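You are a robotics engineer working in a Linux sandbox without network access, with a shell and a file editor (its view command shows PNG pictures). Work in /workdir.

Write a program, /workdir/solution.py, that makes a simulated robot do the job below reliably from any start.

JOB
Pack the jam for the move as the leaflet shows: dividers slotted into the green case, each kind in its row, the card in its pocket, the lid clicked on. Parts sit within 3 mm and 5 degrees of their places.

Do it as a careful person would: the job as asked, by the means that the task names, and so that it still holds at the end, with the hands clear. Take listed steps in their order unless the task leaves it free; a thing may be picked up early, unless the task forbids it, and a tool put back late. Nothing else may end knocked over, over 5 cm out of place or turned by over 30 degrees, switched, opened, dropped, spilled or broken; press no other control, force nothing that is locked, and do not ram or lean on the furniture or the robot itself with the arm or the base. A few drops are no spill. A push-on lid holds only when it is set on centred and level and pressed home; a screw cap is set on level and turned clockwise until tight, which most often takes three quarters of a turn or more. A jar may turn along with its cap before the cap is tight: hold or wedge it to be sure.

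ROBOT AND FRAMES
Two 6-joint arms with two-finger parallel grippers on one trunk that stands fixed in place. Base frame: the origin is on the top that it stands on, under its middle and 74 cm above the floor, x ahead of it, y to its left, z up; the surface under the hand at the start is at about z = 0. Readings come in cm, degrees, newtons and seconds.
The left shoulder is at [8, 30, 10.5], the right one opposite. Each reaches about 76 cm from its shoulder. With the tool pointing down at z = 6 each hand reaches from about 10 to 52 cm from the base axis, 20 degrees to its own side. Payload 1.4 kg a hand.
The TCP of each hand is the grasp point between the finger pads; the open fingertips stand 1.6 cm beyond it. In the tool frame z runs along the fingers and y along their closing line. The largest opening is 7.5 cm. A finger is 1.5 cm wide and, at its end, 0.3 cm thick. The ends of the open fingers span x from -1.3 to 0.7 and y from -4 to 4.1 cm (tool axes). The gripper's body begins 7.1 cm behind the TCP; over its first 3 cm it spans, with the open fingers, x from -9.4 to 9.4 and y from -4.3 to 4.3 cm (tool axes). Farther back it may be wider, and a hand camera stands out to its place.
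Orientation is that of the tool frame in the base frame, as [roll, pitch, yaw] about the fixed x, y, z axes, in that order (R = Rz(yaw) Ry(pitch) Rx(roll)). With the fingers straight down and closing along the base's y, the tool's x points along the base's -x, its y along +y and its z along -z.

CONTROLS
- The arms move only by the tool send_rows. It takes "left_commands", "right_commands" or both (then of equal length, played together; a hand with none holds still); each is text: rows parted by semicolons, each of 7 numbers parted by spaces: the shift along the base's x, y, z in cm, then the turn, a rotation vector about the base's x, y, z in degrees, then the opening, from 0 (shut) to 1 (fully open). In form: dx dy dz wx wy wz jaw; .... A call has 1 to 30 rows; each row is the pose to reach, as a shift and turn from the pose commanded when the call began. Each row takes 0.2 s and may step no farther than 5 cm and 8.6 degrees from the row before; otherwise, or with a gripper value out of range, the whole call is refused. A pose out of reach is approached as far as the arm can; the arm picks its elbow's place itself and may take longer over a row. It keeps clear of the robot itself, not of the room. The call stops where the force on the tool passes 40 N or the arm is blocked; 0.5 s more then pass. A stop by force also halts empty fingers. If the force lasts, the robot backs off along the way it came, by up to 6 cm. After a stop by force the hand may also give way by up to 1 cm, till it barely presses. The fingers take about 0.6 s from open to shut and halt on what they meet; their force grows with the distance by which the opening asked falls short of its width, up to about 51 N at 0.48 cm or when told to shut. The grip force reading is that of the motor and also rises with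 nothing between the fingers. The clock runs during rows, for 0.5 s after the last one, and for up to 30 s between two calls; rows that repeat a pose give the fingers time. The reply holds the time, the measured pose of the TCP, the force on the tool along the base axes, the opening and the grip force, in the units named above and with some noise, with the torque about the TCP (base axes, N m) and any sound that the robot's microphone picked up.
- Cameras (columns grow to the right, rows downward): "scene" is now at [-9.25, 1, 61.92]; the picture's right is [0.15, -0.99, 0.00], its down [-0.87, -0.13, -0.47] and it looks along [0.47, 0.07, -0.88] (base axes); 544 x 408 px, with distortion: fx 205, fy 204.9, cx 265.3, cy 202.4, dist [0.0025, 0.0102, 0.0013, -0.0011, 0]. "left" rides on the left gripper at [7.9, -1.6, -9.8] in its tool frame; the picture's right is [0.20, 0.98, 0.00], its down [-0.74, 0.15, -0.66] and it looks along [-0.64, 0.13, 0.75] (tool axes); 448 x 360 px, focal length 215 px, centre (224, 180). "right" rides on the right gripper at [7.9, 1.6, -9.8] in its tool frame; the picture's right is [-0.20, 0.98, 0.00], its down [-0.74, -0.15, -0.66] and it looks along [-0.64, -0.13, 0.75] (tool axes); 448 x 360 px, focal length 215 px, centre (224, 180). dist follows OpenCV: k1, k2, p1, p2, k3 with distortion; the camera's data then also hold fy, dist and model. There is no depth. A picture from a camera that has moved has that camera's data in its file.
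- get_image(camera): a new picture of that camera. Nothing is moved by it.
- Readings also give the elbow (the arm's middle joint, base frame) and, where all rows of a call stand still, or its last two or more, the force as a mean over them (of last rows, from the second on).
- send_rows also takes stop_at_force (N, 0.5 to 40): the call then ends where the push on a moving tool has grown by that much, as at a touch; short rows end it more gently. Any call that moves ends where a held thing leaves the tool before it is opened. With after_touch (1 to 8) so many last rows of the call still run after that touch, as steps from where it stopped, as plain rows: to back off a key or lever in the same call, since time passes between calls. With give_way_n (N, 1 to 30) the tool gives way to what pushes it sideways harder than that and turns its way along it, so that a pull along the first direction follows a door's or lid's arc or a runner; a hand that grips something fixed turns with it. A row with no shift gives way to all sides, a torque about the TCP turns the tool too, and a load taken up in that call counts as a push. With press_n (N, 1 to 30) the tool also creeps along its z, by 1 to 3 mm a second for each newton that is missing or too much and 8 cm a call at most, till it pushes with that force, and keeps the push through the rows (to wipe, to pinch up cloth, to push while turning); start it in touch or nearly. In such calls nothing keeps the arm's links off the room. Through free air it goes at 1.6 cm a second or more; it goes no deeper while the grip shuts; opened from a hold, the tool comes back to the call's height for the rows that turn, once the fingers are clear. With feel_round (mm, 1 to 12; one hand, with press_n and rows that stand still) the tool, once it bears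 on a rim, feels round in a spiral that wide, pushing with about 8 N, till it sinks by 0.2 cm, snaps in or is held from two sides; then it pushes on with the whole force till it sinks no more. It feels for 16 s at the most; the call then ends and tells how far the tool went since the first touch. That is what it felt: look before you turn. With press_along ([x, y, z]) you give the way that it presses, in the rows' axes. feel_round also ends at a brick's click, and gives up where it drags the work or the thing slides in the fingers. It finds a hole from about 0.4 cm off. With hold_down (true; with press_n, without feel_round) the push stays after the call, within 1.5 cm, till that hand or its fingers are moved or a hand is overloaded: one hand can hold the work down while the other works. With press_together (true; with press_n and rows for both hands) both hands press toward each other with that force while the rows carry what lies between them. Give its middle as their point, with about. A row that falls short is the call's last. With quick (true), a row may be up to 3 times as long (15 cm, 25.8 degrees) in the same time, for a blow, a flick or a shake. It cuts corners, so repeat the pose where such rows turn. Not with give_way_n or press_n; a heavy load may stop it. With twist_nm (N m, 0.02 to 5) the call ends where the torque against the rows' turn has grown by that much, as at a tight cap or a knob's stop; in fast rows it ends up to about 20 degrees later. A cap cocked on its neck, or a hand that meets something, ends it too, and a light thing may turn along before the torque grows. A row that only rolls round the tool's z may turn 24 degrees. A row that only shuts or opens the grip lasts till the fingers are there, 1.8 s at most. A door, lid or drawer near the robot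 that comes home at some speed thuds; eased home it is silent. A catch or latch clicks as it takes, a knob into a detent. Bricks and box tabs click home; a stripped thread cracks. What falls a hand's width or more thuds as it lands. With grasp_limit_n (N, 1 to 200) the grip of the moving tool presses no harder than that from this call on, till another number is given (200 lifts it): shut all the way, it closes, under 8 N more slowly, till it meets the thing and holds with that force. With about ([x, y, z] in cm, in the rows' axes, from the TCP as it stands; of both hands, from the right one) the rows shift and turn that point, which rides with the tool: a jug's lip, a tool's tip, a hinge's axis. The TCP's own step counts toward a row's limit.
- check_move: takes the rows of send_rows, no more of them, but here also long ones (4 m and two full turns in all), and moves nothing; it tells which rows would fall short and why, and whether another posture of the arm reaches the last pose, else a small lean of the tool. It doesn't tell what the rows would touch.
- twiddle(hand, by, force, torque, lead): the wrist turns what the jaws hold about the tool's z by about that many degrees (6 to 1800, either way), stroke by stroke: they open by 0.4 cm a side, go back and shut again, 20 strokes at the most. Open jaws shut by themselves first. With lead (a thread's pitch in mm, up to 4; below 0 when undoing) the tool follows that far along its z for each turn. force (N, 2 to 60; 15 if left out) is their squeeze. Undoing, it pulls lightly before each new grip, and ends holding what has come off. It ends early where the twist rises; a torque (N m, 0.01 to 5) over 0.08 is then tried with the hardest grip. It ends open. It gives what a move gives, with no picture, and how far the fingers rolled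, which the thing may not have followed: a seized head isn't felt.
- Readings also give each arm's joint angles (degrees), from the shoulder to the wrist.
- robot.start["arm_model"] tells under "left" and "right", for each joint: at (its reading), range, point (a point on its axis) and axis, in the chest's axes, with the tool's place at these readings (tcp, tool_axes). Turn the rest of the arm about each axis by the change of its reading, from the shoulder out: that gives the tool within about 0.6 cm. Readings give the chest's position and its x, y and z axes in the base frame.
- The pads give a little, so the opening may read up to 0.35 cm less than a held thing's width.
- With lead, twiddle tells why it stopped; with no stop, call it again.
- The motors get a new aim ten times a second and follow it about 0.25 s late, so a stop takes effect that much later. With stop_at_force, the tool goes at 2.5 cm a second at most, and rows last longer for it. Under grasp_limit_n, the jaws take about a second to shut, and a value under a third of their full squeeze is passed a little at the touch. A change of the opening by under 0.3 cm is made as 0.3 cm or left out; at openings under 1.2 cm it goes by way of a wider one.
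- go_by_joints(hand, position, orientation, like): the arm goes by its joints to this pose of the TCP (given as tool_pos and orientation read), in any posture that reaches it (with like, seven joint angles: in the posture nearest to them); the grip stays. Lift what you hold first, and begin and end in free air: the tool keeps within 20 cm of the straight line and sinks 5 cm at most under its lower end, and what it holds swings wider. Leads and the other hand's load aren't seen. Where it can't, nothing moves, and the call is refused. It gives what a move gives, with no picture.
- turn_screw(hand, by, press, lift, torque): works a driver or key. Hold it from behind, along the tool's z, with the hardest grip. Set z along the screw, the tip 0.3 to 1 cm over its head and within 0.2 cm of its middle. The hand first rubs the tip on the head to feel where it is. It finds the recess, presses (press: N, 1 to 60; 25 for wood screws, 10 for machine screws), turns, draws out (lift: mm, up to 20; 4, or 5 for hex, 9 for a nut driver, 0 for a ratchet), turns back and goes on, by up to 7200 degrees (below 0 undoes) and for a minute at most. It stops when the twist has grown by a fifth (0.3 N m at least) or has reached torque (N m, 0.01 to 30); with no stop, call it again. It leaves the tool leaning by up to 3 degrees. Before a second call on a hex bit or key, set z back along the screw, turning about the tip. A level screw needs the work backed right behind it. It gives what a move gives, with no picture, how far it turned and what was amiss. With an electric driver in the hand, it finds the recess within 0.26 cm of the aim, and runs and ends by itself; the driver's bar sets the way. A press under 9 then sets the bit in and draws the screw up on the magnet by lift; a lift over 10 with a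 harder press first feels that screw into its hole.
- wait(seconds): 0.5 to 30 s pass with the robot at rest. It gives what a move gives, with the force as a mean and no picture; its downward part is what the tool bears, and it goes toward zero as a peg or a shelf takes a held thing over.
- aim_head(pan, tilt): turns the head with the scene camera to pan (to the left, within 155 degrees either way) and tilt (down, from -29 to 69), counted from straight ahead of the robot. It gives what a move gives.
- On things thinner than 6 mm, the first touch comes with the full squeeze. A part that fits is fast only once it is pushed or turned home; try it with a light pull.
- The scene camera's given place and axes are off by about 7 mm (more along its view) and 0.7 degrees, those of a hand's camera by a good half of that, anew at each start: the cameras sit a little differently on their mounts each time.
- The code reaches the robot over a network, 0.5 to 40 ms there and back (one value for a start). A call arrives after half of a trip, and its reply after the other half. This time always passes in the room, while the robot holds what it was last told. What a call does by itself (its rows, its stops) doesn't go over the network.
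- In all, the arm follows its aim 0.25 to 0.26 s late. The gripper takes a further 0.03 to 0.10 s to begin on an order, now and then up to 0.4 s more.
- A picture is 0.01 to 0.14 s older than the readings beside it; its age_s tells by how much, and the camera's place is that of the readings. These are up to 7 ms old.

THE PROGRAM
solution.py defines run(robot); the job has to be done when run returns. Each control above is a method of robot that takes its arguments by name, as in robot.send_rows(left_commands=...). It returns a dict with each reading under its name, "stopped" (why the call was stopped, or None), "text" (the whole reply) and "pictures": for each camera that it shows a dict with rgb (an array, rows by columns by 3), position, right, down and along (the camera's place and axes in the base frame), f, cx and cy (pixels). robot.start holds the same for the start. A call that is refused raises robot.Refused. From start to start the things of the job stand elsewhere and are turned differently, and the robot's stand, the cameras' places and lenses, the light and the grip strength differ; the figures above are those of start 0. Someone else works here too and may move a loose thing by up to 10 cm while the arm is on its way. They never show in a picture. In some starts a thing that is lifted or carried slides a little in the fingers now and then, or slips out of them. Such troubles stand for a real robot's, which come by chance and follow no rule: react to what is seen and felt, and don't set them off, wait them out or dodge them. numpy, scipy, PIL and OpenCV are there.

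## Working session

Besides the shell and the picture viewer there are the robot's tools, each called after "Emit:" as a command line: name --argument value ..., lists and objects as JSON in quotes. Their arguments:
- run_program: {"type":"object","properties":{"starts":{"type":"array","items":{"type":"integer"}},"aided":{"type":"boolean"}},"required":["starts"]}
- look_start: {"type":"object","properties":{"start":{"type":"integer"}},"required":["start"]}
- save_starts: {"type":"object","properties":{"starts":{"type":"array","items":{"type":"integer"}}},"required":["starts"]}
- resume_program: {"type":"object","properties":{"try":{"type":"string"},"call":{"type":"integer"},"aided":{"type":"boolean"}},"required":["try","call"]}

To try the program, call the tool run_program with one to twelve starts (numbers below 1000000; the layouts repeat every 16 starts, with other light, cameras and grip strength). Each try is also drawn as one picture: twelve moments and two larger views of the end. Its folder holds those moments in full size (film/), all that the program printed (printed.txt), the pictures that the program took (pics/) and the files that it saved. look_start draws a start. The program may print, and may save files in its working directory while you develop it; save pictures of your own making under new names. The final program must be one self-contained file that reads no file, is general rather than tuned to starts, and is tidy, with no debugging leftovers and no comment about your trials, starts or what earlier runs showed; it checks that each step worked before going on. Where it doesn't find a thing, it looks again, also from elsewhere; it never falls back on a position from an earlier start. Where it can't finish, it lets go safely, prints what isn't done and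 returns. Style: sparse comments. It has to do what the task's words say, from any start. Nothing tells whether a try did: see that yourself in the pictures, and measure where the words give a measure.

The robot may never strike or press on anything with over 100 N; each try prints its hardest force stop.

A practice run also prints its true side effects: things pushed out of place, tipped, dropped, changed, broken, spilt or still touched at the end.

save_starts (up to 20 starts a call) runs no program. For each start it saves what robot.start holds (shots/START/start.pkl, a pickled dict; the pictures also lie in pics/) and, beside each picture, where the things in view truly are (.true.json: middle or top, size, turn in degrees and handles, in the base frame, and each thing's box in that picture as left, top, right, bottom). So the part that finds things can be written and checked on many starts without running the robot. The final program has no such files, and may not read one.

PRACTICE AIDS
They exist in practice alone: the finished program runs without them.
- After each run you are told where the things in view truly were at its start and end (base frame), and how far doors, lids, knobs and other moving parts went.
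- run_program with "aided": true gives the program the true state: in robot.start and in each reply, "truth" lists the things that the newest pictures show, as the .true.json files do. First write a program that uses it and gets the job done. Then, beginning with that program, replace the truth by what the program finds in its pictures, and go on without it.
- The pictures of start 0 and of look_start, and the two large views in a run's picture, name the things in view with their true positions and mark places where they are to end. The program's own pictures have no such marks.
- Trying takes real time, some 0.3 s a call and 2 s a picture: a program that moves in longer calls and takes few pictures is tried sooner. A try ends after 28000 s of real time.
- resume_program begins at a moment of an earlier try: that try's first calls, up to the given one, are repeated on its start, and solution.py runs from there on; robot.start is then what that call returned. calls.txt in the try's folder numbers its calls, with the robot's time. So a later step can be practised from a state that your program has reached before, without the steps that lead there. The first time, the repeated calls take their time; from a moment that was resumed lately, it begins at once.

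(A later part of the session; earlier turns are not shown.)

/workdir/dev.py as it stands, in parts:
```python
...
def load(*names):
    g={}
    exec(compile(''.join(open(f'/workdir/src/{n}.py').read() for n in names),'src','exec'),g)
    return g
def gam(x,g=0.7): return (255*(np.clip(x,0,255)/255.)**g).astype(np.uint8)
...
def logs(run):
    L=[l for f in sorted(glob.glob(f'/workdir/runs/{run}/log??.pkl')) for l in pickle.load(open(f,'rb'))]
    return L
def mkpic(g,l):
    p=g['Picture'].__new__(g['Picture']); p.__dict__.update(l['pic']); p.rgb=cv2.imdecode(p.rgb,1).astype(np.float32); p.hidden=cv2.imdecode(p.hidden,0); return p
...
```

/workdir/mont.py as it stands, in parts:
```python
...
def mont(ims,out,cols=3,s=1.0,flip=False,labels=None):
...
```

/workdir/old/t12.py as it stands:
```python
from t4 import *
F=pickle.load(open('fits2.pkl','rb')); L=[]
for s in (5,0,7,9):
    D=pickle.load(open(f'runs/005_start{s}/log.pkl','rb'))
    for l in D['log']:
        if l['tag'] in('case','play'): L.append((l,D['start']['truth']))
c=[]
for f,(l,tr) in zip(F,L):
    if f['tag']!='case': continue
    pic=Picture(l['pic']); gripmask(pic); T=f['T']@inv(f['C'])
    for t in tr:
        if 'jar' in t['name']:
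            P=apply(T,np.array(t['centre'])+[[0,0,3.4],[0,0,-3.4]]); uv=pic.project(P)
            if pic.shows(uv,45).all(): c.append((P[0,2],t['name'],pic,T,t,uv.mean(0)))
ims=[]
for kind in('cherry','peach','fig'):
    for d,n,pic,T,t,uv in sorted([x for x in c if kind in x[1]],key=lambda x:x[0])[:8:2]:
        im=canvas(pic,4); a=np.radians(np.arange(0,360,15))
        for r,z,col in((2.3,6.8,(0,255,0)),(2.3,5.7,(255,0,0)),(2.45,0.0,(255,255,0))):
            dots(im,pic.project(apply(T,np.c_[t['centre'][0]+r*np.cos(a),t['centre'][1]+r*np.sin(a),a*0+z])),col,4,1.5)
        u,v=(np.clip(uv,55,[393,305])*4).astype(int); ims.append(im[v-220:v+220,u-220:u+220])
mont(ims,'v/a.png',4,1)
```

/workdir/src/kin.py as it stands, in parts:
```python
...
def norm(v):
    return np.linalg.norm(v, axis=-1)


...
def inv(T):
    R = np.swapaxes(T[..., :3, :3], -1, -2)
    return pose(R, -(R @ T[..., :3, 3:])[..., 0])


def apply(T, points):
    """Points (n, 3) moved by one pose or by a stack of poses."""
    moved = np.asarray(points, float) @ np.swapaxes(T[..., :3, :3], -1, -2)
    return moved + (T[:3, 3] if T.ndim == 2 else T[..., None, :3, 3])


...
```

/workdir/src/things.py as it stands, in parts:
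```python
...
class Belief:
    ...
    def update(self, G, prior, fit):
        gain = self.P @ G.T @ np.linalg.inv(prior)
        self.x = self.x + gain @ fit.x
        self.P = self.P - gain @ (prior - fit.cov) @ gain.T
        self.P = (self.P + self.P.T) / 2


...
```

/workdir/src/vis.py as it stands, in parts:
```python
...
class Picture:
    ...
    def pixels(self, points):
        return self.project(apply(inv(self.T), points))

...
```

```bash
cd /workdir && cat src/dbg.py src/ex6.py dev.py show.py ed.py t7.py; ls runs shots; df -h /workdir
```

```text
import sys, pickle, time, traceback, functools
np.set_printoptions(precision=2, suppress=True, linewidth=190)
LOG, TRUTH, T0 = [], {}, time.time()
TN = {'case': 'jam case', 'rack': 'slotted block', 'lid': 'clear lid', 'card': 'fragile card'}
def truth_pose(t):
    T = flat(*t['centre'][:2], t['yaw'], t['foot_top_z'][0])
    return T @ shift(0, .6) if t['name'] == 'jam case' else T
def tr_of(th, tr=None):
    n = TN.get(th.name, th.name.replace(' jar', ' jam jar'))
    c = [t for t in (TRUTH.get('now') if tr is None else tr) or [] if t['name'] == n]
    mid = apply(th.T, UP * th.bulk[-1][2] / 2)
    return min(c, key=lambda t: norm(mid - t['centre'])) if c else None
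def rel(w, th):
    """true - believed middle of a thing, relative to the case, in the case's axes; yaw error; true tilt"""
    t, c = tr_of(th), tr_of(w.case) or TRUTH.get('case')
    if not t or not c: return ''
    TRUTH['case'] = c
    C = truth_pose(c); mid = apply(th.T, UP * th.bulk[-1][2] / 2)
    e = apply(inv(C), t['centre']) - apply(inv(w.case.T), mid)
    y = wrap(t['yaw'] - c['yaw'] - heading(th.T) + heading(w.case.T), 180) if 'jar' not in th.name else 0
    return ' | true %s err %s yaw %.1f tilt %.1f/%.1f' % (apply(inv(C), t['centre']), e, y, t['tilt'], tilt(th.T))
class Spy:
    def __init__(s, r): s.r, s.start, s.n, s.clock = r, r.start, 0, 0
    def __getattr__(s, k):
        def call(**a):
            s.n += 1; rep = getattr(s.r, k)(**a); s.clock = rep.get('clock', s.clock)
            if k == 'get_image': TRUTH['now'] = rep.get('truth')
            for l in rep.get('text', '').split('\n'):
                if 'sound' in l or 'heard' in l or 'click' in l: print('HEARD', s.n, l, rep['right_force'], rep['left_force'])
            if rep.get('stopped'): print('STOP', s.n, rep['stopped'][:110])
            return rep
        return call
def state(w):
    return dict(things=[(t.known, t.T, t.carrier.name if t.carrier else None, t.local) for t in w.things], leaflet=w.leaflet,
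                arms=[(a.q, a.width, a.mount, a.slack) for a in w.arms], x=w.belief.x.copy())
def hook(cls, name, after=None, before=None):
    f = getattr(cls, name)
    def g(*a, **k):
        if before: before(*a, **k)
        r = f(*a, **k)
        if after: after(r, *a, **k)
        return r
    setattr(cls, name, g)
def keep(w, pic, tag):
    pic.n = w.robot.n
    LOG.append(dict(tag=tag, n=w.robot.n, pic={k: (cv2.imencode('.png', v.astype(np.uint8))[1] if k in ('rgb', 'hidden') else v.copy()) for k, v in vars(pic).items() if k not in ('arm', 'n')}, truth=TRUTH.get('now'), state=state(w)))
    if len(LOG) % 50 == 0: flush()
def flush():
    i = (len(LOG) - 1) // 50; pickle.dump(LOG[50 * i:], open('log%02d.pkl' % i, 'wb'))
    if len(LOG) % 50 == 0:
        for l in LOG: l['pic'] = None
OUT, BRIEF = sys.stdout, []
class Tee:
    f, line = open('debug.txt', 'w'), ''
    def write(s, x):
        s.f.write(x); s.line += x
        if s.line.endswith('\n'):
            if not s.line.startswith((' ', 'PLAN')): BRIEF.append(s.line)
            s.line = ''; s.f.flush()
    def flush(s): pass
def save(w):
    def pack(o): return {k: ('@', (w.things + w.arms).index(v)) if isinstance(v, (Thing, Arm)) else v for k, v in vars(o).items() if k not in ('world', 'belief', 'chain', 'shapes', 'robot', 'arms', 'things', 'plates', 'jars')}
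    pickle.dump(dict(objs=[pack(o) for o in w.things + w.arms + [w, w.belief]], model=w.robot.start['arm_model']), open('ckpt_%d.pkl' % w.robot.n, 'wb'))
def restore(robot, run, n):
    d = pickle.load(open('/workdir/runs/%s/ckpt_%d.pkl' % (run, n), 'rb')); s = Spy(robot); s.start = dict(robot.start, arm_model=d['model']); s.n = n
    if 'left_tool_pos' not in s.start: s.start.update(robot.wait(seconds=0.5)); s.n += 1
    w = Packer(s); all_ = w.things + w.arms
    for o, v in zip(all_ + [w, w.belief], d['objs']):
        for k, x in v.items(): setattr(o, k, all_[x[1]] if isinstance(x, tuple) and len(x) == 2 and isinstance(x[0], str) else x)
    return w
def debug_run(robot, body, resume=None):
    sys.stdout = Tee()
    hook(Arm, 'look', lambda r, a: keep(a.world, r, a.name))
    hook(World, 'mask_arms', lambda r, w, p: keep(w, p, 'scene'))
    hook(World, 'measure', lambda r, w, p, t, *a, **k: print('  %d see %s %s %s %.2f/%d' % (p.n, t.name, r[0].x[:6], r[0].x[6:], r[0].share, r[0].count)))
    hook(World, 'refit', lambda r, w, p, t, *a, **k: print('  %d refit %s %s %.2f/%d z %.2f%s' % (p.n, t.name, r[0].x, r[0].share, r[0].count, t.T[2, 3], rel(w, t))))
    hook(Arm, 'settle', lambda r, a, *x, **k: print('  settle %.2f lift %.2f' % (r, a.lift - a.give(a.q)[1:4] @ (a.q - a.command + a.give(a.q) * 0)[1:4] / (a.give(a.q)[1:4] ** 2).sum()), a.bias[:3]))
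    hook(Packer, 'plan', lambda r, w, *a: print('PLAN %.1f %s %s %s t=%.0f/%.0f' % (r[0], r[1].name, r[2].name, r[4:], w.robot.clock, time.time() - T0)))
    hook(Packer, 'relay', lambda r, w, *a: print('RELAY', r[0], r[3].T[:2, 3] if len(r) > 1 else ''))
    hook(Packer, 'put', None, lambda w, a, s: print(' PUT', w.robot.n, 'width', a.width))
    hook(Packer, 'bring', None, lambda w, *a: (save(w), print(' CKPT', w.robot.n)))
    hook(Packer, 'look_around', None, lambda w, *a: (save(w), print(' CKPT', w.robot.n)))
    hook(Packer, 'let_go', lambda r, w, a, s: (a.look(), print(' DONE', s.thing.name, rel(w, s.thing))))
    w = restore(robot, *resume) if resume else Packer(Spy(robot))
    try: body(w)
    except Exception: print(traceback.format_exc()[-900:])
    finally:
        flush(); sys.stdout = OUT; print(''.join(BRIEF)[-1500:])
        print('END t=%.0f/%.0f' % (w.robot.clock, time.time() - T0))
def report(r, w, pictures):
    tr = [t for l in LOG if l['tag'] == 'scene' for t in l['truth'] or []]
    out = ''
    for th in [w.case, w.lid, w.plates[0]] + w.jars:
        t = tr_of(th, tr)
        if t: out += ' %.1f/%s' % (norm(truth_pose(t)[:2, 3] - th.xy), '%.0f' % wrap(t['yaw'] - heading(th.T), 360 if th is w.case else 180) if 'jar' not in th.name else '%.2f' % th.score) if th.known else ' --'
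    print('SURVEY', np.array(r), w.pocket.round(), out)
def body(w):
    hook(World, 'survey', report)
    w.prepare(); w.pack()
def run(robot): debug_run(robot, body)
import pickle, json, glob, sys, numpy as np, cv2
from mont import mont
np.set_printoptions(precision=2,suppress=True,linewidth=170)
def load(*names):
    g={}
    exec(compile(''.join(open(f'/workdir/src/{n}.py').read() for n in names),'src','exec'),g)
    return g
def gam(x,g=0.7): return (255*(np.clip(x,0,255)/255.)**g).astype(np.uint8)
def canvas(pic,s=2): return cv2.resize(gam(pic.rgb[:,:,::-1]),None,fx=s,fy=s,interpolation=cv2.INTER_CUBIC)
def dots(im,uv,col,s=2,r=1):
    for p in np.asarray(uv).reshape(-1,2):
        if np.abs(p).max()<5000: cv2.circle(im,tuple(np.rint(((p+0.5)*s-0.5)*16).astype(int)),int(r*16),col,-1,cv2.LINE_AA,4)
def logs(run):
    L=[l for f in sorted(glob.glob(f'/workdir/runs/{run}/log??.pkl')) for l in pickle.load(open(f,'rb'))]
    return L
def mkpic(g,l):
    p=g['Picture'].__new__(g['Picture']); p.__dict__.update(l['pic']); p.rgb=cv2.imdecode(p.rgb,1).astype(np.float32); p.hidden=cv2.imdecode(p.hidden,0); return p
def mkworld(g,l=None,start=0):
    class Rb: pass
    Rb.start=pickle.load(open(f'/workdir/shots/{start}/start.pkl','rb')); w=g['Packer'](Rb())
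    if l:
        s=l['state']; w.belief.x=s['x'].copy(); w.leaflet=s['leaflet']; by={'case':w.case,'rack':w.rack,'left':w.arms[0],'right':w.arms[1],None:None}
        for a,(q,wd,m,sl) in zip(w.arms,s['arms']): a.q,a.width,a.mount,a.slack=q,wd,m,sl
        for t,(k,T,c,loc) in zip(w.things,s['things']):
            t.known,t.carrier,t.local=k,by[c],loc
            if c in('left','right'): by[c].held=t
    return w
from dev import *
g=load('kin','vis','things','arm','world','survey','job','dbg'); globals().update(g)
ims=[];lab=[]
for a in sys.argv[1:]:
    r,ns=a.split(':'); L=logs(r)
    for n in map(int,ns.split(',')):
        l=min(L,key=lambda l:abs(l['n']-n)); w=mkworld(g,l); p=mkpic(g,l); im=canvas(p,1.25)
        for th in w.present():
            if th is not w.rack and apply(inv(p.T),th.T[:3,3])[2]>3 and (l['tag']=='scene' or norm(th.xy-p.T[:2,3])<22):
                for s in th.shapes:
                    for k,P,N in s.outline(p,inv(p.T)@th.T,True)[:1]: dots(im,p.pixels(apply(th.T,P[::2])),(255,0,255) if th.name!='fig jar' else (0,255,255),1.25,.8)
        ims.append(im if l['tag']=='scene' else im[:360]); lab.append(f"{r[4:]} {l['n']}")
mont(ims,'v/a.png',3,1,labels=lab)
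def sub(f,*pairs):
    f='/workdir/src/'+f+'.py'; s=open(f).read()
    for a,b in zip(pairs[::2],pairs[1::2]):
        assert s.count(a)==1,(f,a,s.count(a)); s=s.replace(a,b)
    open(f,'w').write(s)
def cut(f,a,b,new):
    f='/workdir/src/'+f+'.py'; s=open(f).read(); assert s.count(a)==1,(a,s.count(a)); i=s.index(a); j=s.index(b,i+len(a)) if b else len(s)
    open(f,'w').write(s[:i]+new+s[j:])
from dev import *
import time
globals().update(load('kin','vis','things','arm','world','survey','job','dbg'))
for i in (map(int,sys.argv[1:]) if len(sys.argv)>1 else range(56)):
    class Rb: start=pickle.load(open(f'shots/{i}/start.pkl','rb'))
    tr=list({(t['name'],tuple(t['centre'])):t for c in('scene','left','right') for t in json.load(open(f'shots/{i}/pics/000_{c}.true.json'))['things']}.values())
    get=lambda n:[t for t in tr if n in t['name']]
    w=World(Rb()); pic=Picture(Rb.start['pictures']['scene']); w.mask_arms(pic); t0=time.time(); w.find_leaflet([pic]); w.find_case([pic]); sc=w.survey([pic])
    def e(th,t,per): 
        if not t or not th.known: return '  --  '
        T=truth_pose(t[0]); return '%3.1f,%4.0f'%(norm(th.xy-T[:2,3]),wrap(heading(th.T)-heading(T),per))
    near=lambda th,L:sorted(L,key=lambda t:norm(th.xy-t['centre'][:2]))
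    js=' '.join('%.1f/%.0f'%(norm(j.xy-near(j,get(j.name.split()[0]))[0]['centre'][:2]),j.score*10) if j.known else '-%.0f'%(j.score*10) for j in w.jars)
    print(i,np.array(sc),'case',e(w.case,get('case'),360),w.pocket.round(),'rack',e(w.plates[0],near(w.plates[0],get('white')),180) if w.rack.known else '--','lid',e(w.lid,get('lid'),180))
print(time.time()-t0)
runs:
003_start6
004_start6
005_start0
005_start5
005_start7
005_start9
008_start12
008_start6
009_start12
010_start14
011_start0
011_start9
012_start0
012_start12
013_start0
013_start3
014_start3
015_start1
015_start2
015_start3
015_start4
015_start5
015_start6

shots:
0
1
10
11
12
13
14
15
16
17
18
19
2
20
21
22
23
24
25
26
27
28
29
3
30
31
32
33
34
35
36
37
38
39
4
40
41
42
43
44
45
46
47
48
49
5
50
51
52
53
54
55
6
7
8
9
Filesystem      Size  Used Avail Use% Mounted on
/dev/vda        252G  2.4G   79G   3% /
```

View /workdir/start0/pics/000_scene.png

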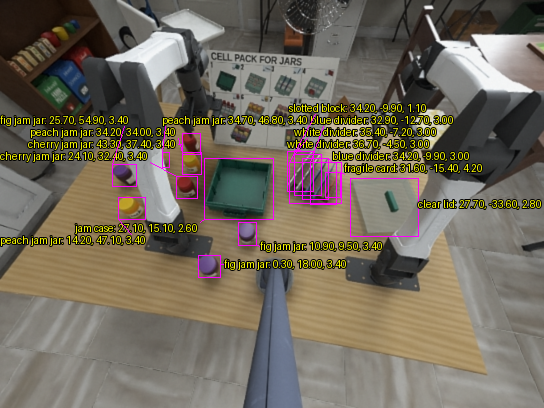

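```bash
cd /workdir
git init -q . 2>/dev/null; printf 'runs\nshots\nv\npics\n__pycache__\nstart0\n' > .gitignore; git add -A >/dev/null 2>&1; git -c user.name=me -c user.email=me@x commit -qm "state after batch 015" ; for r in 1:348 5:328 6:400; do s=${r%:*}; n=${r#*:}; echo == $s; grep -n "STOP" runs/015_start$s/debug.txt | head -3; sed -n "$((n-4)),$((n+2))p" runs/015_start$s/calls.txt | cut -c1-150; done; grep -B12 -A12 "STOP" runs/015_start6/debug.txt | cut -c1-170 | head -40; cat runs/015_start3/printed.txt | tail -20
```

```text
== 1
242:STOP 348 stopped in row 4 (right hand): the held thing left the tool; the commanded pose is now the measured one
344 437.6 s get_image
345 439.2 s send_rows
346 439.2 s get_image
347 440.8 s send_rows
348 442.2 s send_rows
349 442.2 s get_image
350 443.4 s send_rows
== 5
225:STOP 328 stopped in row 4 (right hand): the held thing left the tool; the commanded pose is now the measured one
324 410.4 s get_image
325 412.1 s send_rows
326 413.9 s send_rows
327 415.5 s send_rows
328 417.1 s send_rows
329 417.1 s get_image
330 418.3 s send_rows
== 6
291:STOP 400 stopped in row 5 (left hand): the held thing left the tool; the commanded pose is now the measured one
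396 476.8 s get_image
397 478.5 s send_rows
398 479.8 s send_rows
399 479.8 s get_image
400 481.5 s send_rows
401 484.8 s send_rows
402 484.8 s get_image
  384 see case [-0.02  0.04 -0.01  0.21 -0.   -0.04] [ 0.01 -0.02  0.08] 0.86/74
  384 refit fig jar [ 0.04 -0.   -0.02  0.01  0.02  0.  ] 0.74/32 z 0.77 | true [-5.9 -6.1  4. ] err [ 0.03 -0.16 -0.17] yaw 0.0 tilt 1.0/0.5
  settle 0.05 lift 1.07 [-0.06 -0.05  0.14]
 DONE fig jar  | true [-5.7 -6.1  3.8] err [ 0.2 -0.2  0. ] yaw 0.0 tilt 0.0/0.0
 CKPT 389
PLAN 0.7 left fig jar (np.int64(23), np.int64(5)) t=470/644
  392 see fig jar [ 0.03  0.    0.04 -0.04 -0.24  0.02] [-0.16  0.   -0.  ] 0.73/46
  394 see fig jar [-0.01  0.    0.02 -0.01 -0.    0.  ] [ 0.02 -0.    0.  ] 0.77/49
  settle 0.20 lift 0.52 [0. 0. 0.]
  396 see fig jar [ 0.01 -0.    0.06 -0.05 -0.17  0.01] [-0.03  0.02 -0.  ] 0.80/53
  settle 0.15 lift -0.64 [0. 0. 0.]
  399 refit fig jar [ 0.04  0.    0.06  0.   -0.07  0.  ] 0.65/28 z 2.78 | true [24.   11.32  6.3 ] err [0.12 0.23 0.12] yaw 0.0 tilt 0.0/0.2
STOP 400 stopped in row 5 (left hand): the held thing left the tool; the commanded pose is now the measured one
 PUT 400 width 0.0
  402 see case [ 0.02 -0.   -0.    0.01 -0.1   0.03] [-0.01 -0.01 -0.04] 0.98/49
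  402 refit fig jar [-0.01  0.   -0.01  0.   -0.   -0.  ] 0.02/1 z 8.27 | true [-5.7 -6.1  3.8] err [-11.48   0.09  -7.87] yaw 0.0 tilt 0.0/0.4
TROUBLE the fig jar is not seen in the hand
 CKPT 402
SURVEY [0.   0.45] [ 12.  -3. -43. -57.]  -- -- 4.4/-1 7.3/1.00 6.3/1.00 6.0/0.99 6.0/1.00 5.9/1.00 7.1/0.94 1.3/1.00 7.1/1.00 32.6/1.00
SURVEY [0.   0.45] [ 12.  -3. -43. -57.]  -- -- 4.4/-1 7.3/1.00 6.3/1.00 6.0/0.99 6.0/1.00 5.9/1.00 7.1/0.94 1.3/1.00 7.1/1.00 23.1/1.00
 CKPT 422
 PUT 422 width 0.0
  426 see case [-0.   -0.    0.   -0.01 -0.   -0.  ] [ 0.    0.17 -0.07] 0.02/1
  426 see case [0.   0.02 0.   0.06 0.01 0.01] [-0.12 -3.02 -2.01] 0.02/1
TROUBLE the case is not where it was
SURVEY [0.55 0.63] [  7. -54. -47. -41.]  1.2/1 1.3/1 1.4/1 1.2/1.00 2.1/1.00 1.9/0.93 1.1/1.00 1.6/0.99 1.9/0.96 0.7/1.00 0.7/1.00 1.2/1.00
HEARD 509 heard: snap [-0.4, -1.8, 24.5] [0.0, 0.5, 0.9]

END t=659/889bash: git: command not found
```

```bash
cd /workdir && cat t12.py; grep -n "DONE\|PLAN" runs/015_start3/debug.txt | cut -c1-150; sed -n '/DONE cherry/,/DONE cherry/p' runs/015_start3/debug.txt | head -40 | cut -c1-170
```

```text
from dev import *
g=load('kin','vis','things','arm','world','survey','job','dbg'); globals().update(g)
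from collections import defaultdict
res=defaultdict(list); res2=defaultdict(list)
for r in sys.argv[1:]:
    prev=None
    for l in logs(r):
        if l['tag']=='scene': continue
        w=mkworld(g,l); a=[a for a in w.arms if a.name==l['tag']][0]; th=a.held; after=False
        if not th and prev is not None: th=w.things[prev]; after=True
        prev=w.things.index(th) if th and not after else None
        if not th or 'jar' not in th.name or norm(th.xy-w.case.xy)>12 or (not after and th.T[2,3]>2): continue
        p=mkpic(g,l); p.arm=a; c=tr_of(w.case,l['truth']); t=tr_of(th,l['truth'])
        if not c or not t: continue
        C0=inv(p.T)@w.case.T
        f=Fit(p,lambda y,cl:w.outlines(p,w.case,twist(y)@C0,cl),lambda y:twist(y)@C0,np.diag([.06,.06,.06,.3,.3,.3])**2,(6,3,2,2))
        C=twist(f.x)@C0; tc=apply(inv(truth_pose(c)),t['centre'])-UP*3.4
        T=C@pose(p=tc)
        f2=Fit(p,lambda y,cl:w.outlines(p,th,T@shift(*y),cl),lambda y:T@shift(*y),np.diag([.3,.3,.001])**2,(8,4,2,2))
        f3=Fit(p,lambda y,cl:w.outlines(p,th,T@shift(*y),cl),lambda y:T@shift(*y),np.diag([1,1,1])**2,(8,4,2,2))
        fw=inv(C)[:3,2]*[1,1,0]; fw/=norm(fw); los=apply(T,UP*6.8); los=inv(C)[:3,:3]@los/norm(los)
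        res[r,a.name,after].append([f2.x@fw,f2.x@np.cross(UP,fw),f3.x@los,f2.share,f.count]); res2[th.name,after].append(res[r,a.name,after][-1])
for k,v in list(res.items())+sorted(res2.items()): v=np.array(v); print(*k,len(v),v.mean(0),v.std(0)[:3],np.abs(v).max(0)[:3])
17:PLAN 1.0 right white divider (np.int64(0), np.int64(3)) t=84/86
37: DONE white divider  | true [-0.06  2.9   2.6 ] err [-0.06 -0.05  0.  ] yaw 0.0 tilt 0.0/0.0
39:PLAN 1.3 right white divider (np.int64(0), np.int64(4)) t=128/153
59: DONE white divider  | true [-0.06 -2.9   2.6 ] err [-0.06  0.05  0.  ] yaw -0.0 tilt 0.0/0.0
61:PLAN 1.4 right blue divider (np.int64(0), np.int64(4)) t=161/203
81: DONE blue divider  | true [2.99 0.05 2.6 ] err [0.04 0.05 0.  ] yaw 0.0 tilt 0.0/0.0
83:PLAN 1.5 right blue divider (np.int64(0), np.int64(3)) t=193/252
103: DONE blue divider  | true [-2.91  0.05  2.6 ] err [0.04 0.05 0.  ] yaw 0.0 tilt 0.0/0.0
105:PLAN 3.4 right card (np.int64(0), np.int64(7)) t=224/297
125: DONE card  | true [ -0.03 -10.3    3.8 ] err [-0.03 -0.03  0.  ] yaw 1.0 tilt 1.0/0.0
127:PLAN 0.8 left cherry jar (np.int64(0), np.int64(5)) t=266/365
148: DONE cherry jar  | true [5.89 5.9  3.8 ] err [-0.01  0.    0.  ] yaw 0.0 tilt 0.0/0.0
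150:PLAN 1.0 left cherry jar (np.int64(21), np.int64(6)) t=312/422
171: DONE cherry jar  | true [0.18 6.   3.8 ] err [0.18 0.1  0.  ] yaw 0.0 tilt 0.0/0.0
173:PLAN 1.3 left cherry jar (np.int64(1), np.int64(7)) t=341/461
194: DONE cherry jar  | true [-5.62  6.2   3.8 ] err [0.28 0.3  0.  ] yaw 0.0 tilt 0.0/0.0
196:PLAN 0.9 left peach jar (np.int64(23), np.int64(6)) t=375/506
216: DONE peach jar  | true [6.18 0.41 3.8 ] err [0.28 0.41 0.  ] yaw 0.0 tilt 0.0/0.0
218:PLAN 1.2 left peach jar (np.int64(0), np.int64(7)) t=408/550
238: DONE peach jar  | true [-0.01 -0.    3.8 ] err [-0.01 -0.    0.  ] yaw 0.0 tilt 0.0/0.0
240:PLAN 2.1 left peach jar (np.int64(21), np.int64(8)) t=443/603
260: DONE peach jar  | true [-5.71  0.2   3.8 ] err [0.19 0.2  0.  ] yaw 0.0 tilt 0.0/0.0
262:PLAN 0.9 right fig jar (np.int64(1), np.int64(5)) t=480/653
282: DONE fig jar  | true [-6.11 -5.61  3.8 ] err [-0.21  0.29  0.  ] yaw 0.0 tilt 0.0/0.0
284:PLAN 1.2 left fig jar (np.int64(22), np.int64(7)) t=524/710
304: DONE fig jar  | true [ 6.09 -5.69  3.8 ] err [0.19 0.21 0.  ] yaw 0.0 tilt 0.0/0.0
306:PLAN 1.8 left fig jar (np.int64(17), np.int64(8)) t=563/763
326: DONE fig jar  | true [ 0.29 -5.7   3.8 ] err [0.29 0.2  0.  ] yaw 0.0 tilt 0.0/0.0
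328:PLAN 1.6 right lid (np.int64(0), np.int64(4)) t=600/808
346: DONE lid  | true [-0.01 -0.    7.2 ] err [-0.01 -0.    0.05] yaw 0.0 tilt 0.0/0.0
 DONE cherry jar  | true [5.89 5.9  3.8 ] err [-0.01  0.    0.  ] yaw 0.0 tilt 0.0/0.0
 CKPT 242
PLAN 1.0 left cherry jar (np.int64(21), np.int64(6)) t=312/422
  245 see cherry jar [ 0.01 -0.02  0.01  0.03  0.08 -0.02] [-0.04  0.39 -0.  ] 0.85/56
  245 see fig jar [-0.04  0.02 -0.01  0.01  0.07  0.04] [ 0.72 -0.35 -0.  ] 0.91/20
  247 see cherry jar [-0.   -0.    0.    0.03  0.12 -0.01] [-0.01  0.01 -0.  ] 0.89/59
  settle 0.11 lift 0.31 [0. 0. 0.]
  249 see cherry jar [ 0.02 -0.02 -0.01  0.14  0.25 -0.04] [-0.02  0.03 -0.  ] 0.96/65
  settle 0.13 lift -1.72 [0. 0. 0.]
  252 refit cherry jar [ 0.12 -0.    0.09 -0.01 -0.07  0.  ] 0.71/32 z 2.92 | true [15.36  1.77  6.5 ] err [-0.02  0.01  0.18] yaw 0.0 tilt 1.0/0.6
 PUT 253 width 4.37
  255 see case [-0.03 -0.   -0.01  0.14  0.07  0.03] [ 0.02 -0.02 -0.02] 0.89/103
  255 refit cherry jar [-0.03 -0.01  0.01  0.01 -0.1  -0.  ] 0.93/42 z 8.05 | true [ 0.28  6.11 11.5 ] err [0.08 0.15 0.05] yaw 0.0 tilt 0.0/0.2
  settle 0.22 lift 1.05 [0. 0. 0.]
  257 see case [ 0.03  0.   -0.03  0.04  0.13  0.07] [-0.02  0.   -0.05] 0.89/103
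  257 refit cherry jar [-0.01  0.    0.02 -0.   -0.05  0.  ] 0.76/34 z 5.50 | true [0.28 6.11 8.9 ] err [0.06 0.11 0.  ] yaw 0.0 tilt 1.0/0.5
  settle 0.06 lift 1.29 [ 0.04 -0.17  0.19]
  260 see case [ 0.01  0.01 -0.01  0.03  0.1   0.03] [-0.01  0.   -0.02] 0.88/104
  260 refit cherry jar [-0.03 -0.01  0.03  0.02 -0.1  -0.  ] 0.80/36 z 5.72 | true [0.08 6.   9.2 ] err [0.05 0.14 0.08] yaw 0.0 tilt 0.0/0.2
  settle 0.07 lift 1.29 [ 0.04 -0.17  0.19]
  263 see case [ 0.05 -0.02 -0.04  0.31  0.02 -0.06] [-0.01  0.   -0.04] 0.94/112
  263 refit cherry jar [-0.05 -0.    0.02  0.02 -0.16  0.  ] 0.87/39 z 0.95 | true [0.08 6.   4.4 ] err [0.09 0.11 0.05] yaw 0.0 tilt 0.0/0.0
  settle 0.07 lift 1.26 [ 0.02 -0.21  0.25]
 DONE cherry jar  | true [0.18 6.   3.8 ] err [0.18 0.1  0.  ] yaw 0.0 tilt 0.0/0.0
 DONE cherry jar  | true [-5.62  6.2   3.8 ] err [0.28 0.3  0.  ] yaw 0.0 tilt 0.0/0.0
 CKPT 297
PLAN 0.9 left peach jar (np.int64(23), np.int64(6)) t=375/506
  300 see peach jar [ 0.01 -0.02 -0.   -0.13 -0.06  0.07] [0.05 0.08 0.  ] 0.98/63
  302 see peach jar [ 0.01 -0.01 -0.02 -0.13  0.04  0.  ] [ 0.01  0.04 -0.  ] 0.83/55
  settle 0.09 lift -1.71 [0. 0. 0.]
  304 see peach jar [-0.03 -0.01 -0.02 -0.07 -0.05  0.02] [ 0.03  0.04 -0.  ] 0.79/54
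  settle 0.14 lift 0.28 [0. 0. 0.]
  308 refit peach jar [ 0.07  0.02 -0.02 -0.    0.2   0.  ] 0.90/38 z 2.95 | true [28.17  6.99  6.3 ] err [-0.11  0.19 -0.05] yaw 0.0 tilt 1.0/0.6
 PUT 309 width 4.35
  311 see case [-0.02  0.03  0.04  0.09  0.02 -0.21] [ 0.04 -0.01  0.15] 0.94/94
  311 refit peach jar [-0.    0.01  0.   -0.01  0.02 -0.  ] 0.77/33 z 8.12 | true [ 6.18  0.81 11.6 ] err [0.12 0.23 0.08] yaw 0.0 tilt 0.0/0.8
  settle 0.08 lift 0.94 [0. 0. 0.]
  314 see case [-0.01 -0.    0.01  0.11 -0.06 -0.06] [-0.    0.03  0.06] 0.97/100
  314 refit peach jar [-0.02  0.01  0.02  0.   -0.02  0.  ] 0.77/33 z 5.61 | true [5.98 0.5  9.1 ] err [0.14 0.26 0.09] yaw 0.0 tilt 0.0/0.5
  settle 0.08 lift 1.20 [ 0.04 -0.16  0.13]
```

```bash
cd /workdir && cp -r src old/src_015 && cat mont.py && python - <<'E'
from dev import *
g=load('kin','vis','things','arm','world','survey','job','dbg'); globals().update(g)
L=logs('015_start6')
print([(l['n'],l['tag']) for l in L if l['n']>385])
ims=[];lab=[]
for l in L:
    if l['n']>402 and l['tag']=='scene':
        p=mkpic(g,l)
        t=[t for t in l['truth'] if t['tilt']>30]
        if t:
            print(l['n'],t[0])
            uv=p.pixels(np.array(t[0]['centre']))
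            u,v=uv.astype(int)
            c=gam(p.rgb[max(v-50,0):v+50,max(u-60,0):u+60,::-1]); ims.append(cv2.resize(c,None,fx=4,fy=4,interpolation=cv2.INTER_CUBIC)); lab.append(str(l['n']))
for n in (392,399):
    l=[l for l in L if l['n']==n][0]; ims.append(gam(mkpic(g,l).rgb[:,:,::-1])); lab.append(str(n))
mont(ims[:4]+ims[-2:],'v/a.png',3,1,labels=lab[:4]+lab[-2:])
E
```

```text
import sys,cv2,numpy as np,glob
def mont(ims,out,cols=3,s=1.0,flip=False,labels=None):
    o=[]
    for i,im in enumerate(ims):
        if flip: im=im[::-1,::-1]
        im=cv2.resize(np.ascontiguousarray(im),None,fx=s,fy=s,interpolation=cv2.INTER_CUBIC)
        cv2.putText(im,str(labels[i] if labels else i),(4,18),0,0.6,(0,255,255),2); o.append(im)
    H=max(x.shape[0] for x in o);W=max(x.shape[1] for x in o)
    o=[np.pad(x,((0,H-x.shape[0]),(0,W-x.shape[1]),(0,0))) for x in o]
    while len(o)%cols: o.append(o[0]*0)
    cv2.imwrite(out,np.vstack([np.hstack(o[i:i+cols]) for i in range(0,len(o),cols)]))
[(389, 'left'), (392, 'left'), (394, 'left'), (396, 'left'), (399, 'left'), (402, 'left'), (408, 'scene'), (410, 'scene'), (412, 'scene'), (418, 'scene'), (420, 'scene'), (422, 'scene'), (426, 'left'), (433, 'scene'), (435, 'scene'), (437, 'scene'), (443, 'scene'), (445, 'scene'), (447, 'scene'), (451, 'left')]
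408 {'name': 'fig jam jar', 'centre': [40.9, 10.6, 2.5], 'size': [4.9, 4.9, 6.8], 'yaw': 127.0, 'tilt': 90, 'foot_top_z': [-0.8, 5.8]}
410 {'name': 'fig jam jar', 'centre': [40.9, 10.6, 2.5], 'size': [4.9, 4.9, 6.8], 'yaw': 127.0, 'tilt': 90, 'foot_top_z': [-0.8, 5.8]}
412 {'name': 'fig jam jar', 'centre': [40.9, 10.6, 2.5], 'size': [4.9, 4.9, 6.8], 'yaw': 127.0, 'tilt': 90, 'foot_top_z': [-0.8, 5.8]}
418 {'name': 'fig jam jar', 'centre': [40.9, 10.6, 2.5], 'size': [4.9, 4.9, 6.8], 'yaw': 127.0, 'tilt': 90, 'foot_top_z': [-0.8, 5.8]}
420 {'name': 'fig jam jar', 'centre': [40.9, 10.6, 2.5], 'size': [4.9, 4.9, 6.8], 'yaw': 127.0, 'tilt': 90, 'foot_top_z': [-0.8, 5.8]}
422 {'name': 'fig jam jar', 'centre': [40.9, 10.6, 2.5], 'size': [4.9, 4.9, 6.8], 'yaw': 127.0, 'tilt': 90, 'foot_top_z': [-0.8, 5.8]}
433 {'name': 'fig jam jar', 'centre': [40.9, 10.6, 2.5], 'size': [4.9, 4.9, 6.8], 'yaw': 127.0, 'tilt': 90, 'foot_top_z': [-0.8, 5.8]}
435 {'name': 'fig jam jar', 'centre': [40.9, 10.6, 2.5], 'size': [4.9, 4.9, 6.8], 'yaw': 127.0, 'tilt': 90, 'foot_top_z': [-0.8, 5.8]}
437 {'name': 'fig jam jar', 'centre': [40.9, 10.6, 2.5], 'size': [4.9, 4.9, 6.8], 'yaw': 127.0, 'tilt': 90, 'foot_top_z': [-0.8, 5.8]}
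443 {'name': 'fig jam jar', 'centre': [40.9, 10.6, 2.5], 'size': [4.9, 4.9, 6.8], 'yaw': 127.0, 'tilt': 90, 'foot_top_z': [-0.8, 5.8]}
445 {'name': 'fig jam jar', 'centre': [40.9, 10.6, 2.5], 'size': [4.9, 4.9, 6.8], 'yaw': 127.0, 'tilt': 90, 'foot_top_z': [-0.8, 5.8]}
447 {'name': 'fig jam jar', 'centre': [40.9, 10.6, 2.5], 'size': [4.9, 4.9, 6.8], 'yaw': 127.0, 'tilt': 90, 'foot_top_z': [-0.8, 5.8]}
```

View /workdir/v/a.png

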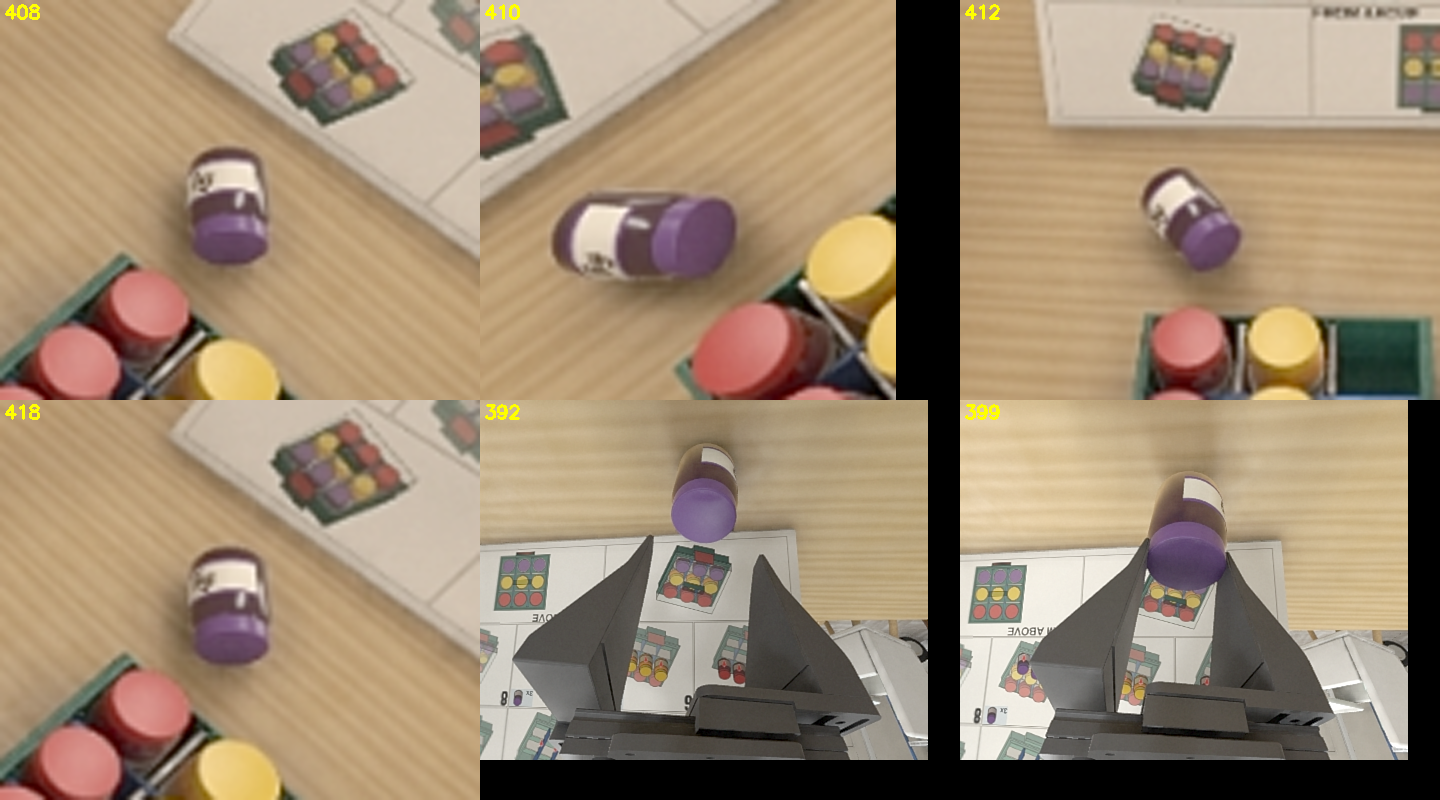

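```bash
cd /workdir && python - <<'E'
from dev import *
g=load('kin','vis','things','arm','world','survey','job','dbg'); globals().update(g)
ims=[];lab=[]
for r in range(1,7):
    L=logs('015_start%d'%r)
    for kind in ('cherry','peach','fig'):
      for tag,S in (('scene',24),('hand',55)):
        best=None
        for l in L:
            if (l['tag']=='scene')!=(tag=='scene'): continue
            T=l['pic']['T']
            for t in l['truth'] or []:
                if kind in t['name'] and abs(t['centre'][2]-3.4)<.1:
                    P=apply(inv(T),np.array(t['centre'])); d=norm(P); ang=np.degrees(np.arccos((T[2,3]-3.4)/d))
                    if P[2]>5 and abs(P[0]/P[2])<.6 and abs(P[1]/P[2])<.5:
                        c=-ang+ (0 if tag=='scene' else abs(d-22)*3)
                        if best is None or c<best[0]: best=(c,l,t)
        if best:
            _,l,t=best; p=mkpic(g,l); u,v=p.pixels(np.array(t['centre'])).astype(int)
            c=np.pad(p.rgb,((99,99),(99,99),(0,0)))[v+99-S:v+99+S,u+99-S:u+99+S,::-1].astype(np.uint8); ims.append(cv2.resize(c,(200,200),interpolation=cv2.INTER_CUBIC))
        else: ims.append(np.zeros((200,200,3),np.uint8))
        lab.append(str(r))
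mont(ims,'v/a.png',6,1,labels=lab)
E
```

```text
(no output)
```

View /workdir/v/a.png

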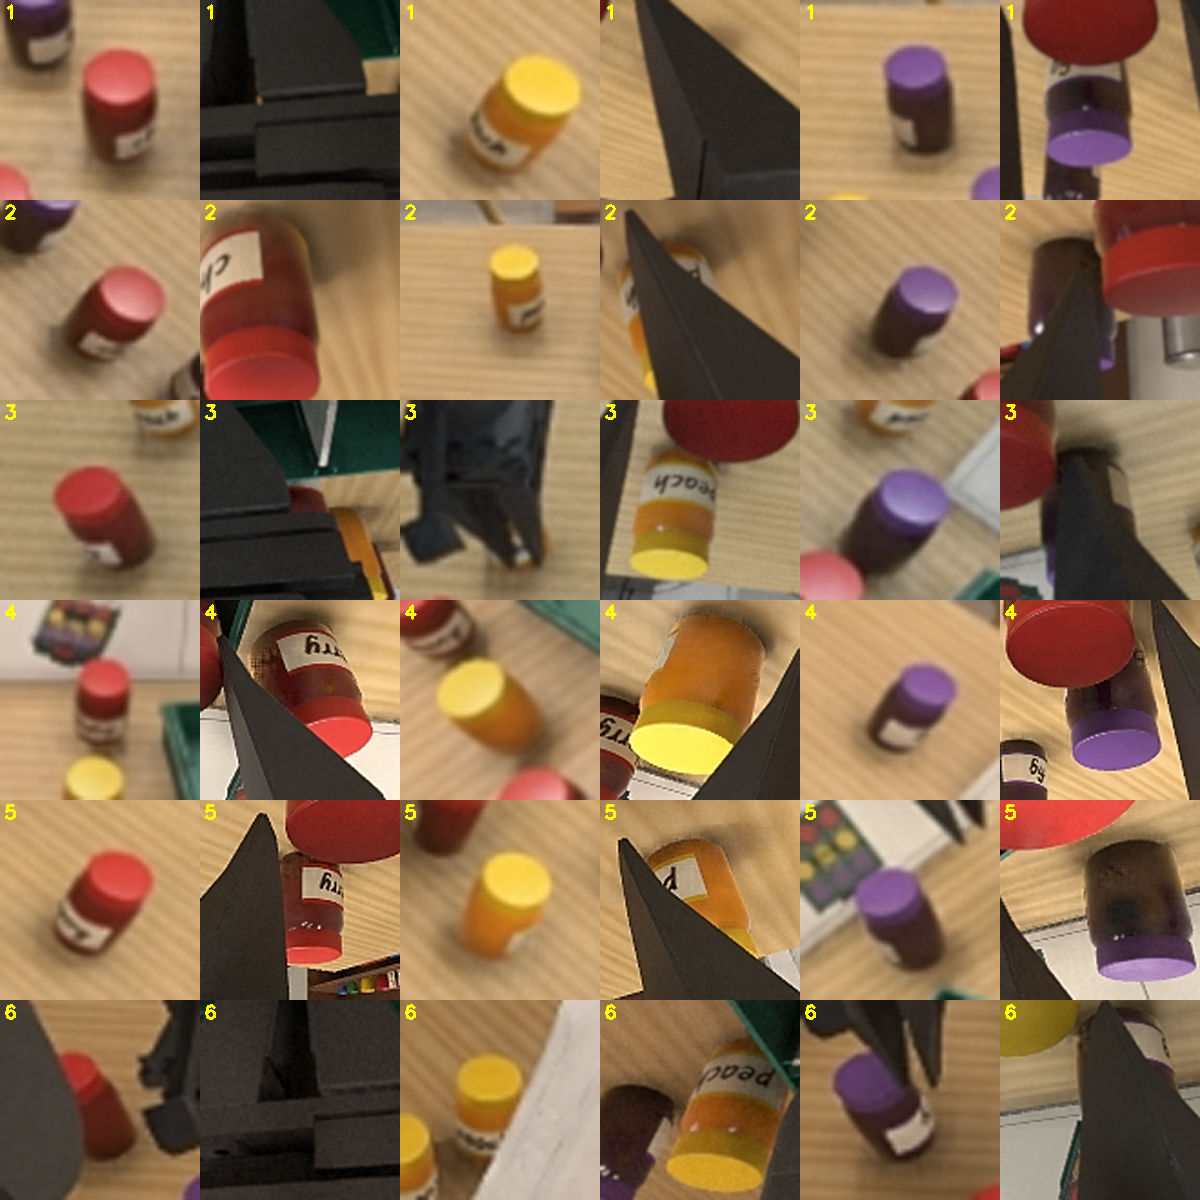

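```bash
cd /workdir && grep -n "SURVEY\|TROUBLE\|PLAN\|STOP" runs/015_start2/debug.txt | cut -c1-160; grep -n "see peach" runs/015_start2/debug.txt | cut -c1-120; python - <<'E'
from dev import *
g=load('kin','vis','things','arm','world','survey','job','dbg'); globals().update(g)
L=logs('015_start2')
S=[l for l in L if l['tag']=='scene']
print([l['n'] for l in S])
for t in S[5]['truth']: print(t['name'],t['centre'],t['yaw'])
ims=[]
for l in S[:6]:
    p=mkpic(g,l); im=gam(p.rgb[:,:,::-1]); im[p.hidden>0]=im[p.hidden>0]*[1,.6,.6]; ims.append(im)
mont(ims,'v/a.png',3,1,labels=[l['n'] for l in S[:6]])
E
```

```text
15:SURVEY [0.54 0.71] [  6.  -7. -63. -69.]  1.2/1 2.0/1 1.3/-0 1.7/1.00 1.6/1.00 1.4/1.00 1.8/1.00 -- -- 1.5/1.00 1.7/1.00 1.5/1.00
17:PLAN 1.0 right white divider (np.int64(0), np.int64(3)) t=83/86
39:PLAN 1.0 right white divider (np.int64(0), np.int64(3)) t=117/135
61:PLAN 1.6 right blue divider (np.int64(0), np.int64(3)) t=146/183
83:PLAN 1.7 right blue divider (np.int64(0), np.int64(3)) t=177/230
105:PLAN 1.3 right card (np.int64(0), np.int64(4)) t=208/278
127:PLAN 0.7 right cherry jar (np.int64(4), np.int64(5)) t=246/336
149:PLAN 1.0 right cherry jar (np.int64(4), np.int64(6)) t=276/376
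173:PLAN 2.2 right cherry jar (np.int64(5), np.int64(9)) t=308/416
196:PLAN 3.9 left peach jar (np.int64(21), np.int64(10)) t=344/468
200:TROUBLE the peach jar is not where it was
202:SURVEY [0.   0.72] [  6.  -7. -63. -69.]  9.0/-0 1.0/0 9.0/1 2.9/1.00 3.1/1.00 5.0/1.00 1.8/0.99 -- -- 1.5/1.00 1.6/1.00 0.9/1.00
203:SURVEY [0.   0.72] [  6.  -7. -63. -69.]  9.0/-0 1.0/0 9.0/1 2.9/1.00 3.1/1.00 5.0/1.00 1.8/1.00 -- -- 1.5/1.00 0.9/1.00 1.6/1.00
205:PLAN 3.8 left peach jar (np.int64(21), np.int64(10)) t=388/512
208:TROUBLE the peach jar is not where it was
210:SURVEY [0.   0.73] [  6.  -7. -63. -69.]  9.0/-0 1.0/0 9.0/1 2.9/1.00 3.1/1.00 5.0/1.00 1.8/0.99 -- -- 1.5/1.00 1.6/1.00 1.5/1.00
211:SURVEY [0.   0.73] [  6.  -7. -63. -69.]  9.0/-0 1.0/0 9.0/1 2.9/1.00 3.1/1.00 5.0/1.00 1.8/0.99 -- -- 1.5/1.00 1.6/1.00 1.5/1.00
213:PLAN 3.8 left peach jar (np.int64(21), np.int64(10)) t=429/555
216:TROUBLE the peach jar is not where it was
197:  290 see peach jar [-0.02 -0.14  0.06 -0.11 -0.18 -0.16] [-0.32  1.53 -0.  ] 0.46/32
198:  292 see peach jar [-0.01 -0.03  0.06 -0.13 -0.1  -0.04] [0.04 0.01 0.  ] 0.39/27
199:  292 see peach jar [ 0.02 -0.    0.03 -0.03 -0.12 -0.  ] [-1.15  0.38 -0.01] 0.24/17
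206:  316 see peach jar [ 0.01 -0.11  0.   -0.01 -0.11 -0.14] [-1.14  1.52 -0.  ] 0.38/26
207:  316 see peach jar [ 0.01 -0.04 -0.    0.   -0.05 -0.06] [-1.48  1.66 -0.01] 0.26/18
214:  340 see peach jar [ 0.   -0.11 -0.   -0.   -0.08 -0.14] [-1.19  1.57  0.  ] 0.32/22
215:  340 see peach jar [ 0.   -0.04  0.   -0.02 -0.04 -0.06] [-1.51  1.71  0.  ] 0.21/14
[14, 16, 18, 54, 56, 58, 298, 300, 302, 308, 310, 312, 322, 324, 326, 332, 334, 336]
jam case [37.5, -16.7, 2.6] 13.0
white divider [34.5, -33.7, 3.0] -166.0
blue divider [36.0, -39.5, 3.0] -166.0
white divider [35.3, -36.6, 3.0] -166.0
blue divider [36.8, -42.4, 3.0] -166.0
fragile card [37.5, -45.3, 4.2] -166.0
cherry jam jar [21.6, 24.3, 3.4] 51.0
cherry jam jar [18.8, -10.5, 3.4] -86.0
cherry jam jar [35.5, 7.9, 3.4] -13.0
peach jam jar [8.7, 5.9, 3.4] 17.0
peach jam jar [59.4, 9.5, 3.4] -24.0
peach jam jar [18.1, 0.9, 3.4] -10.0
fig jam jar [37.1, -0.2, 3.4] -88.0
fig jam jar [30.7, 31.1, 3.4] 121.0
fig jam jar [38.9, 17.2, 3.4] 42.0
clear lid [33.6, -62.6, 2.8] 9.0
```

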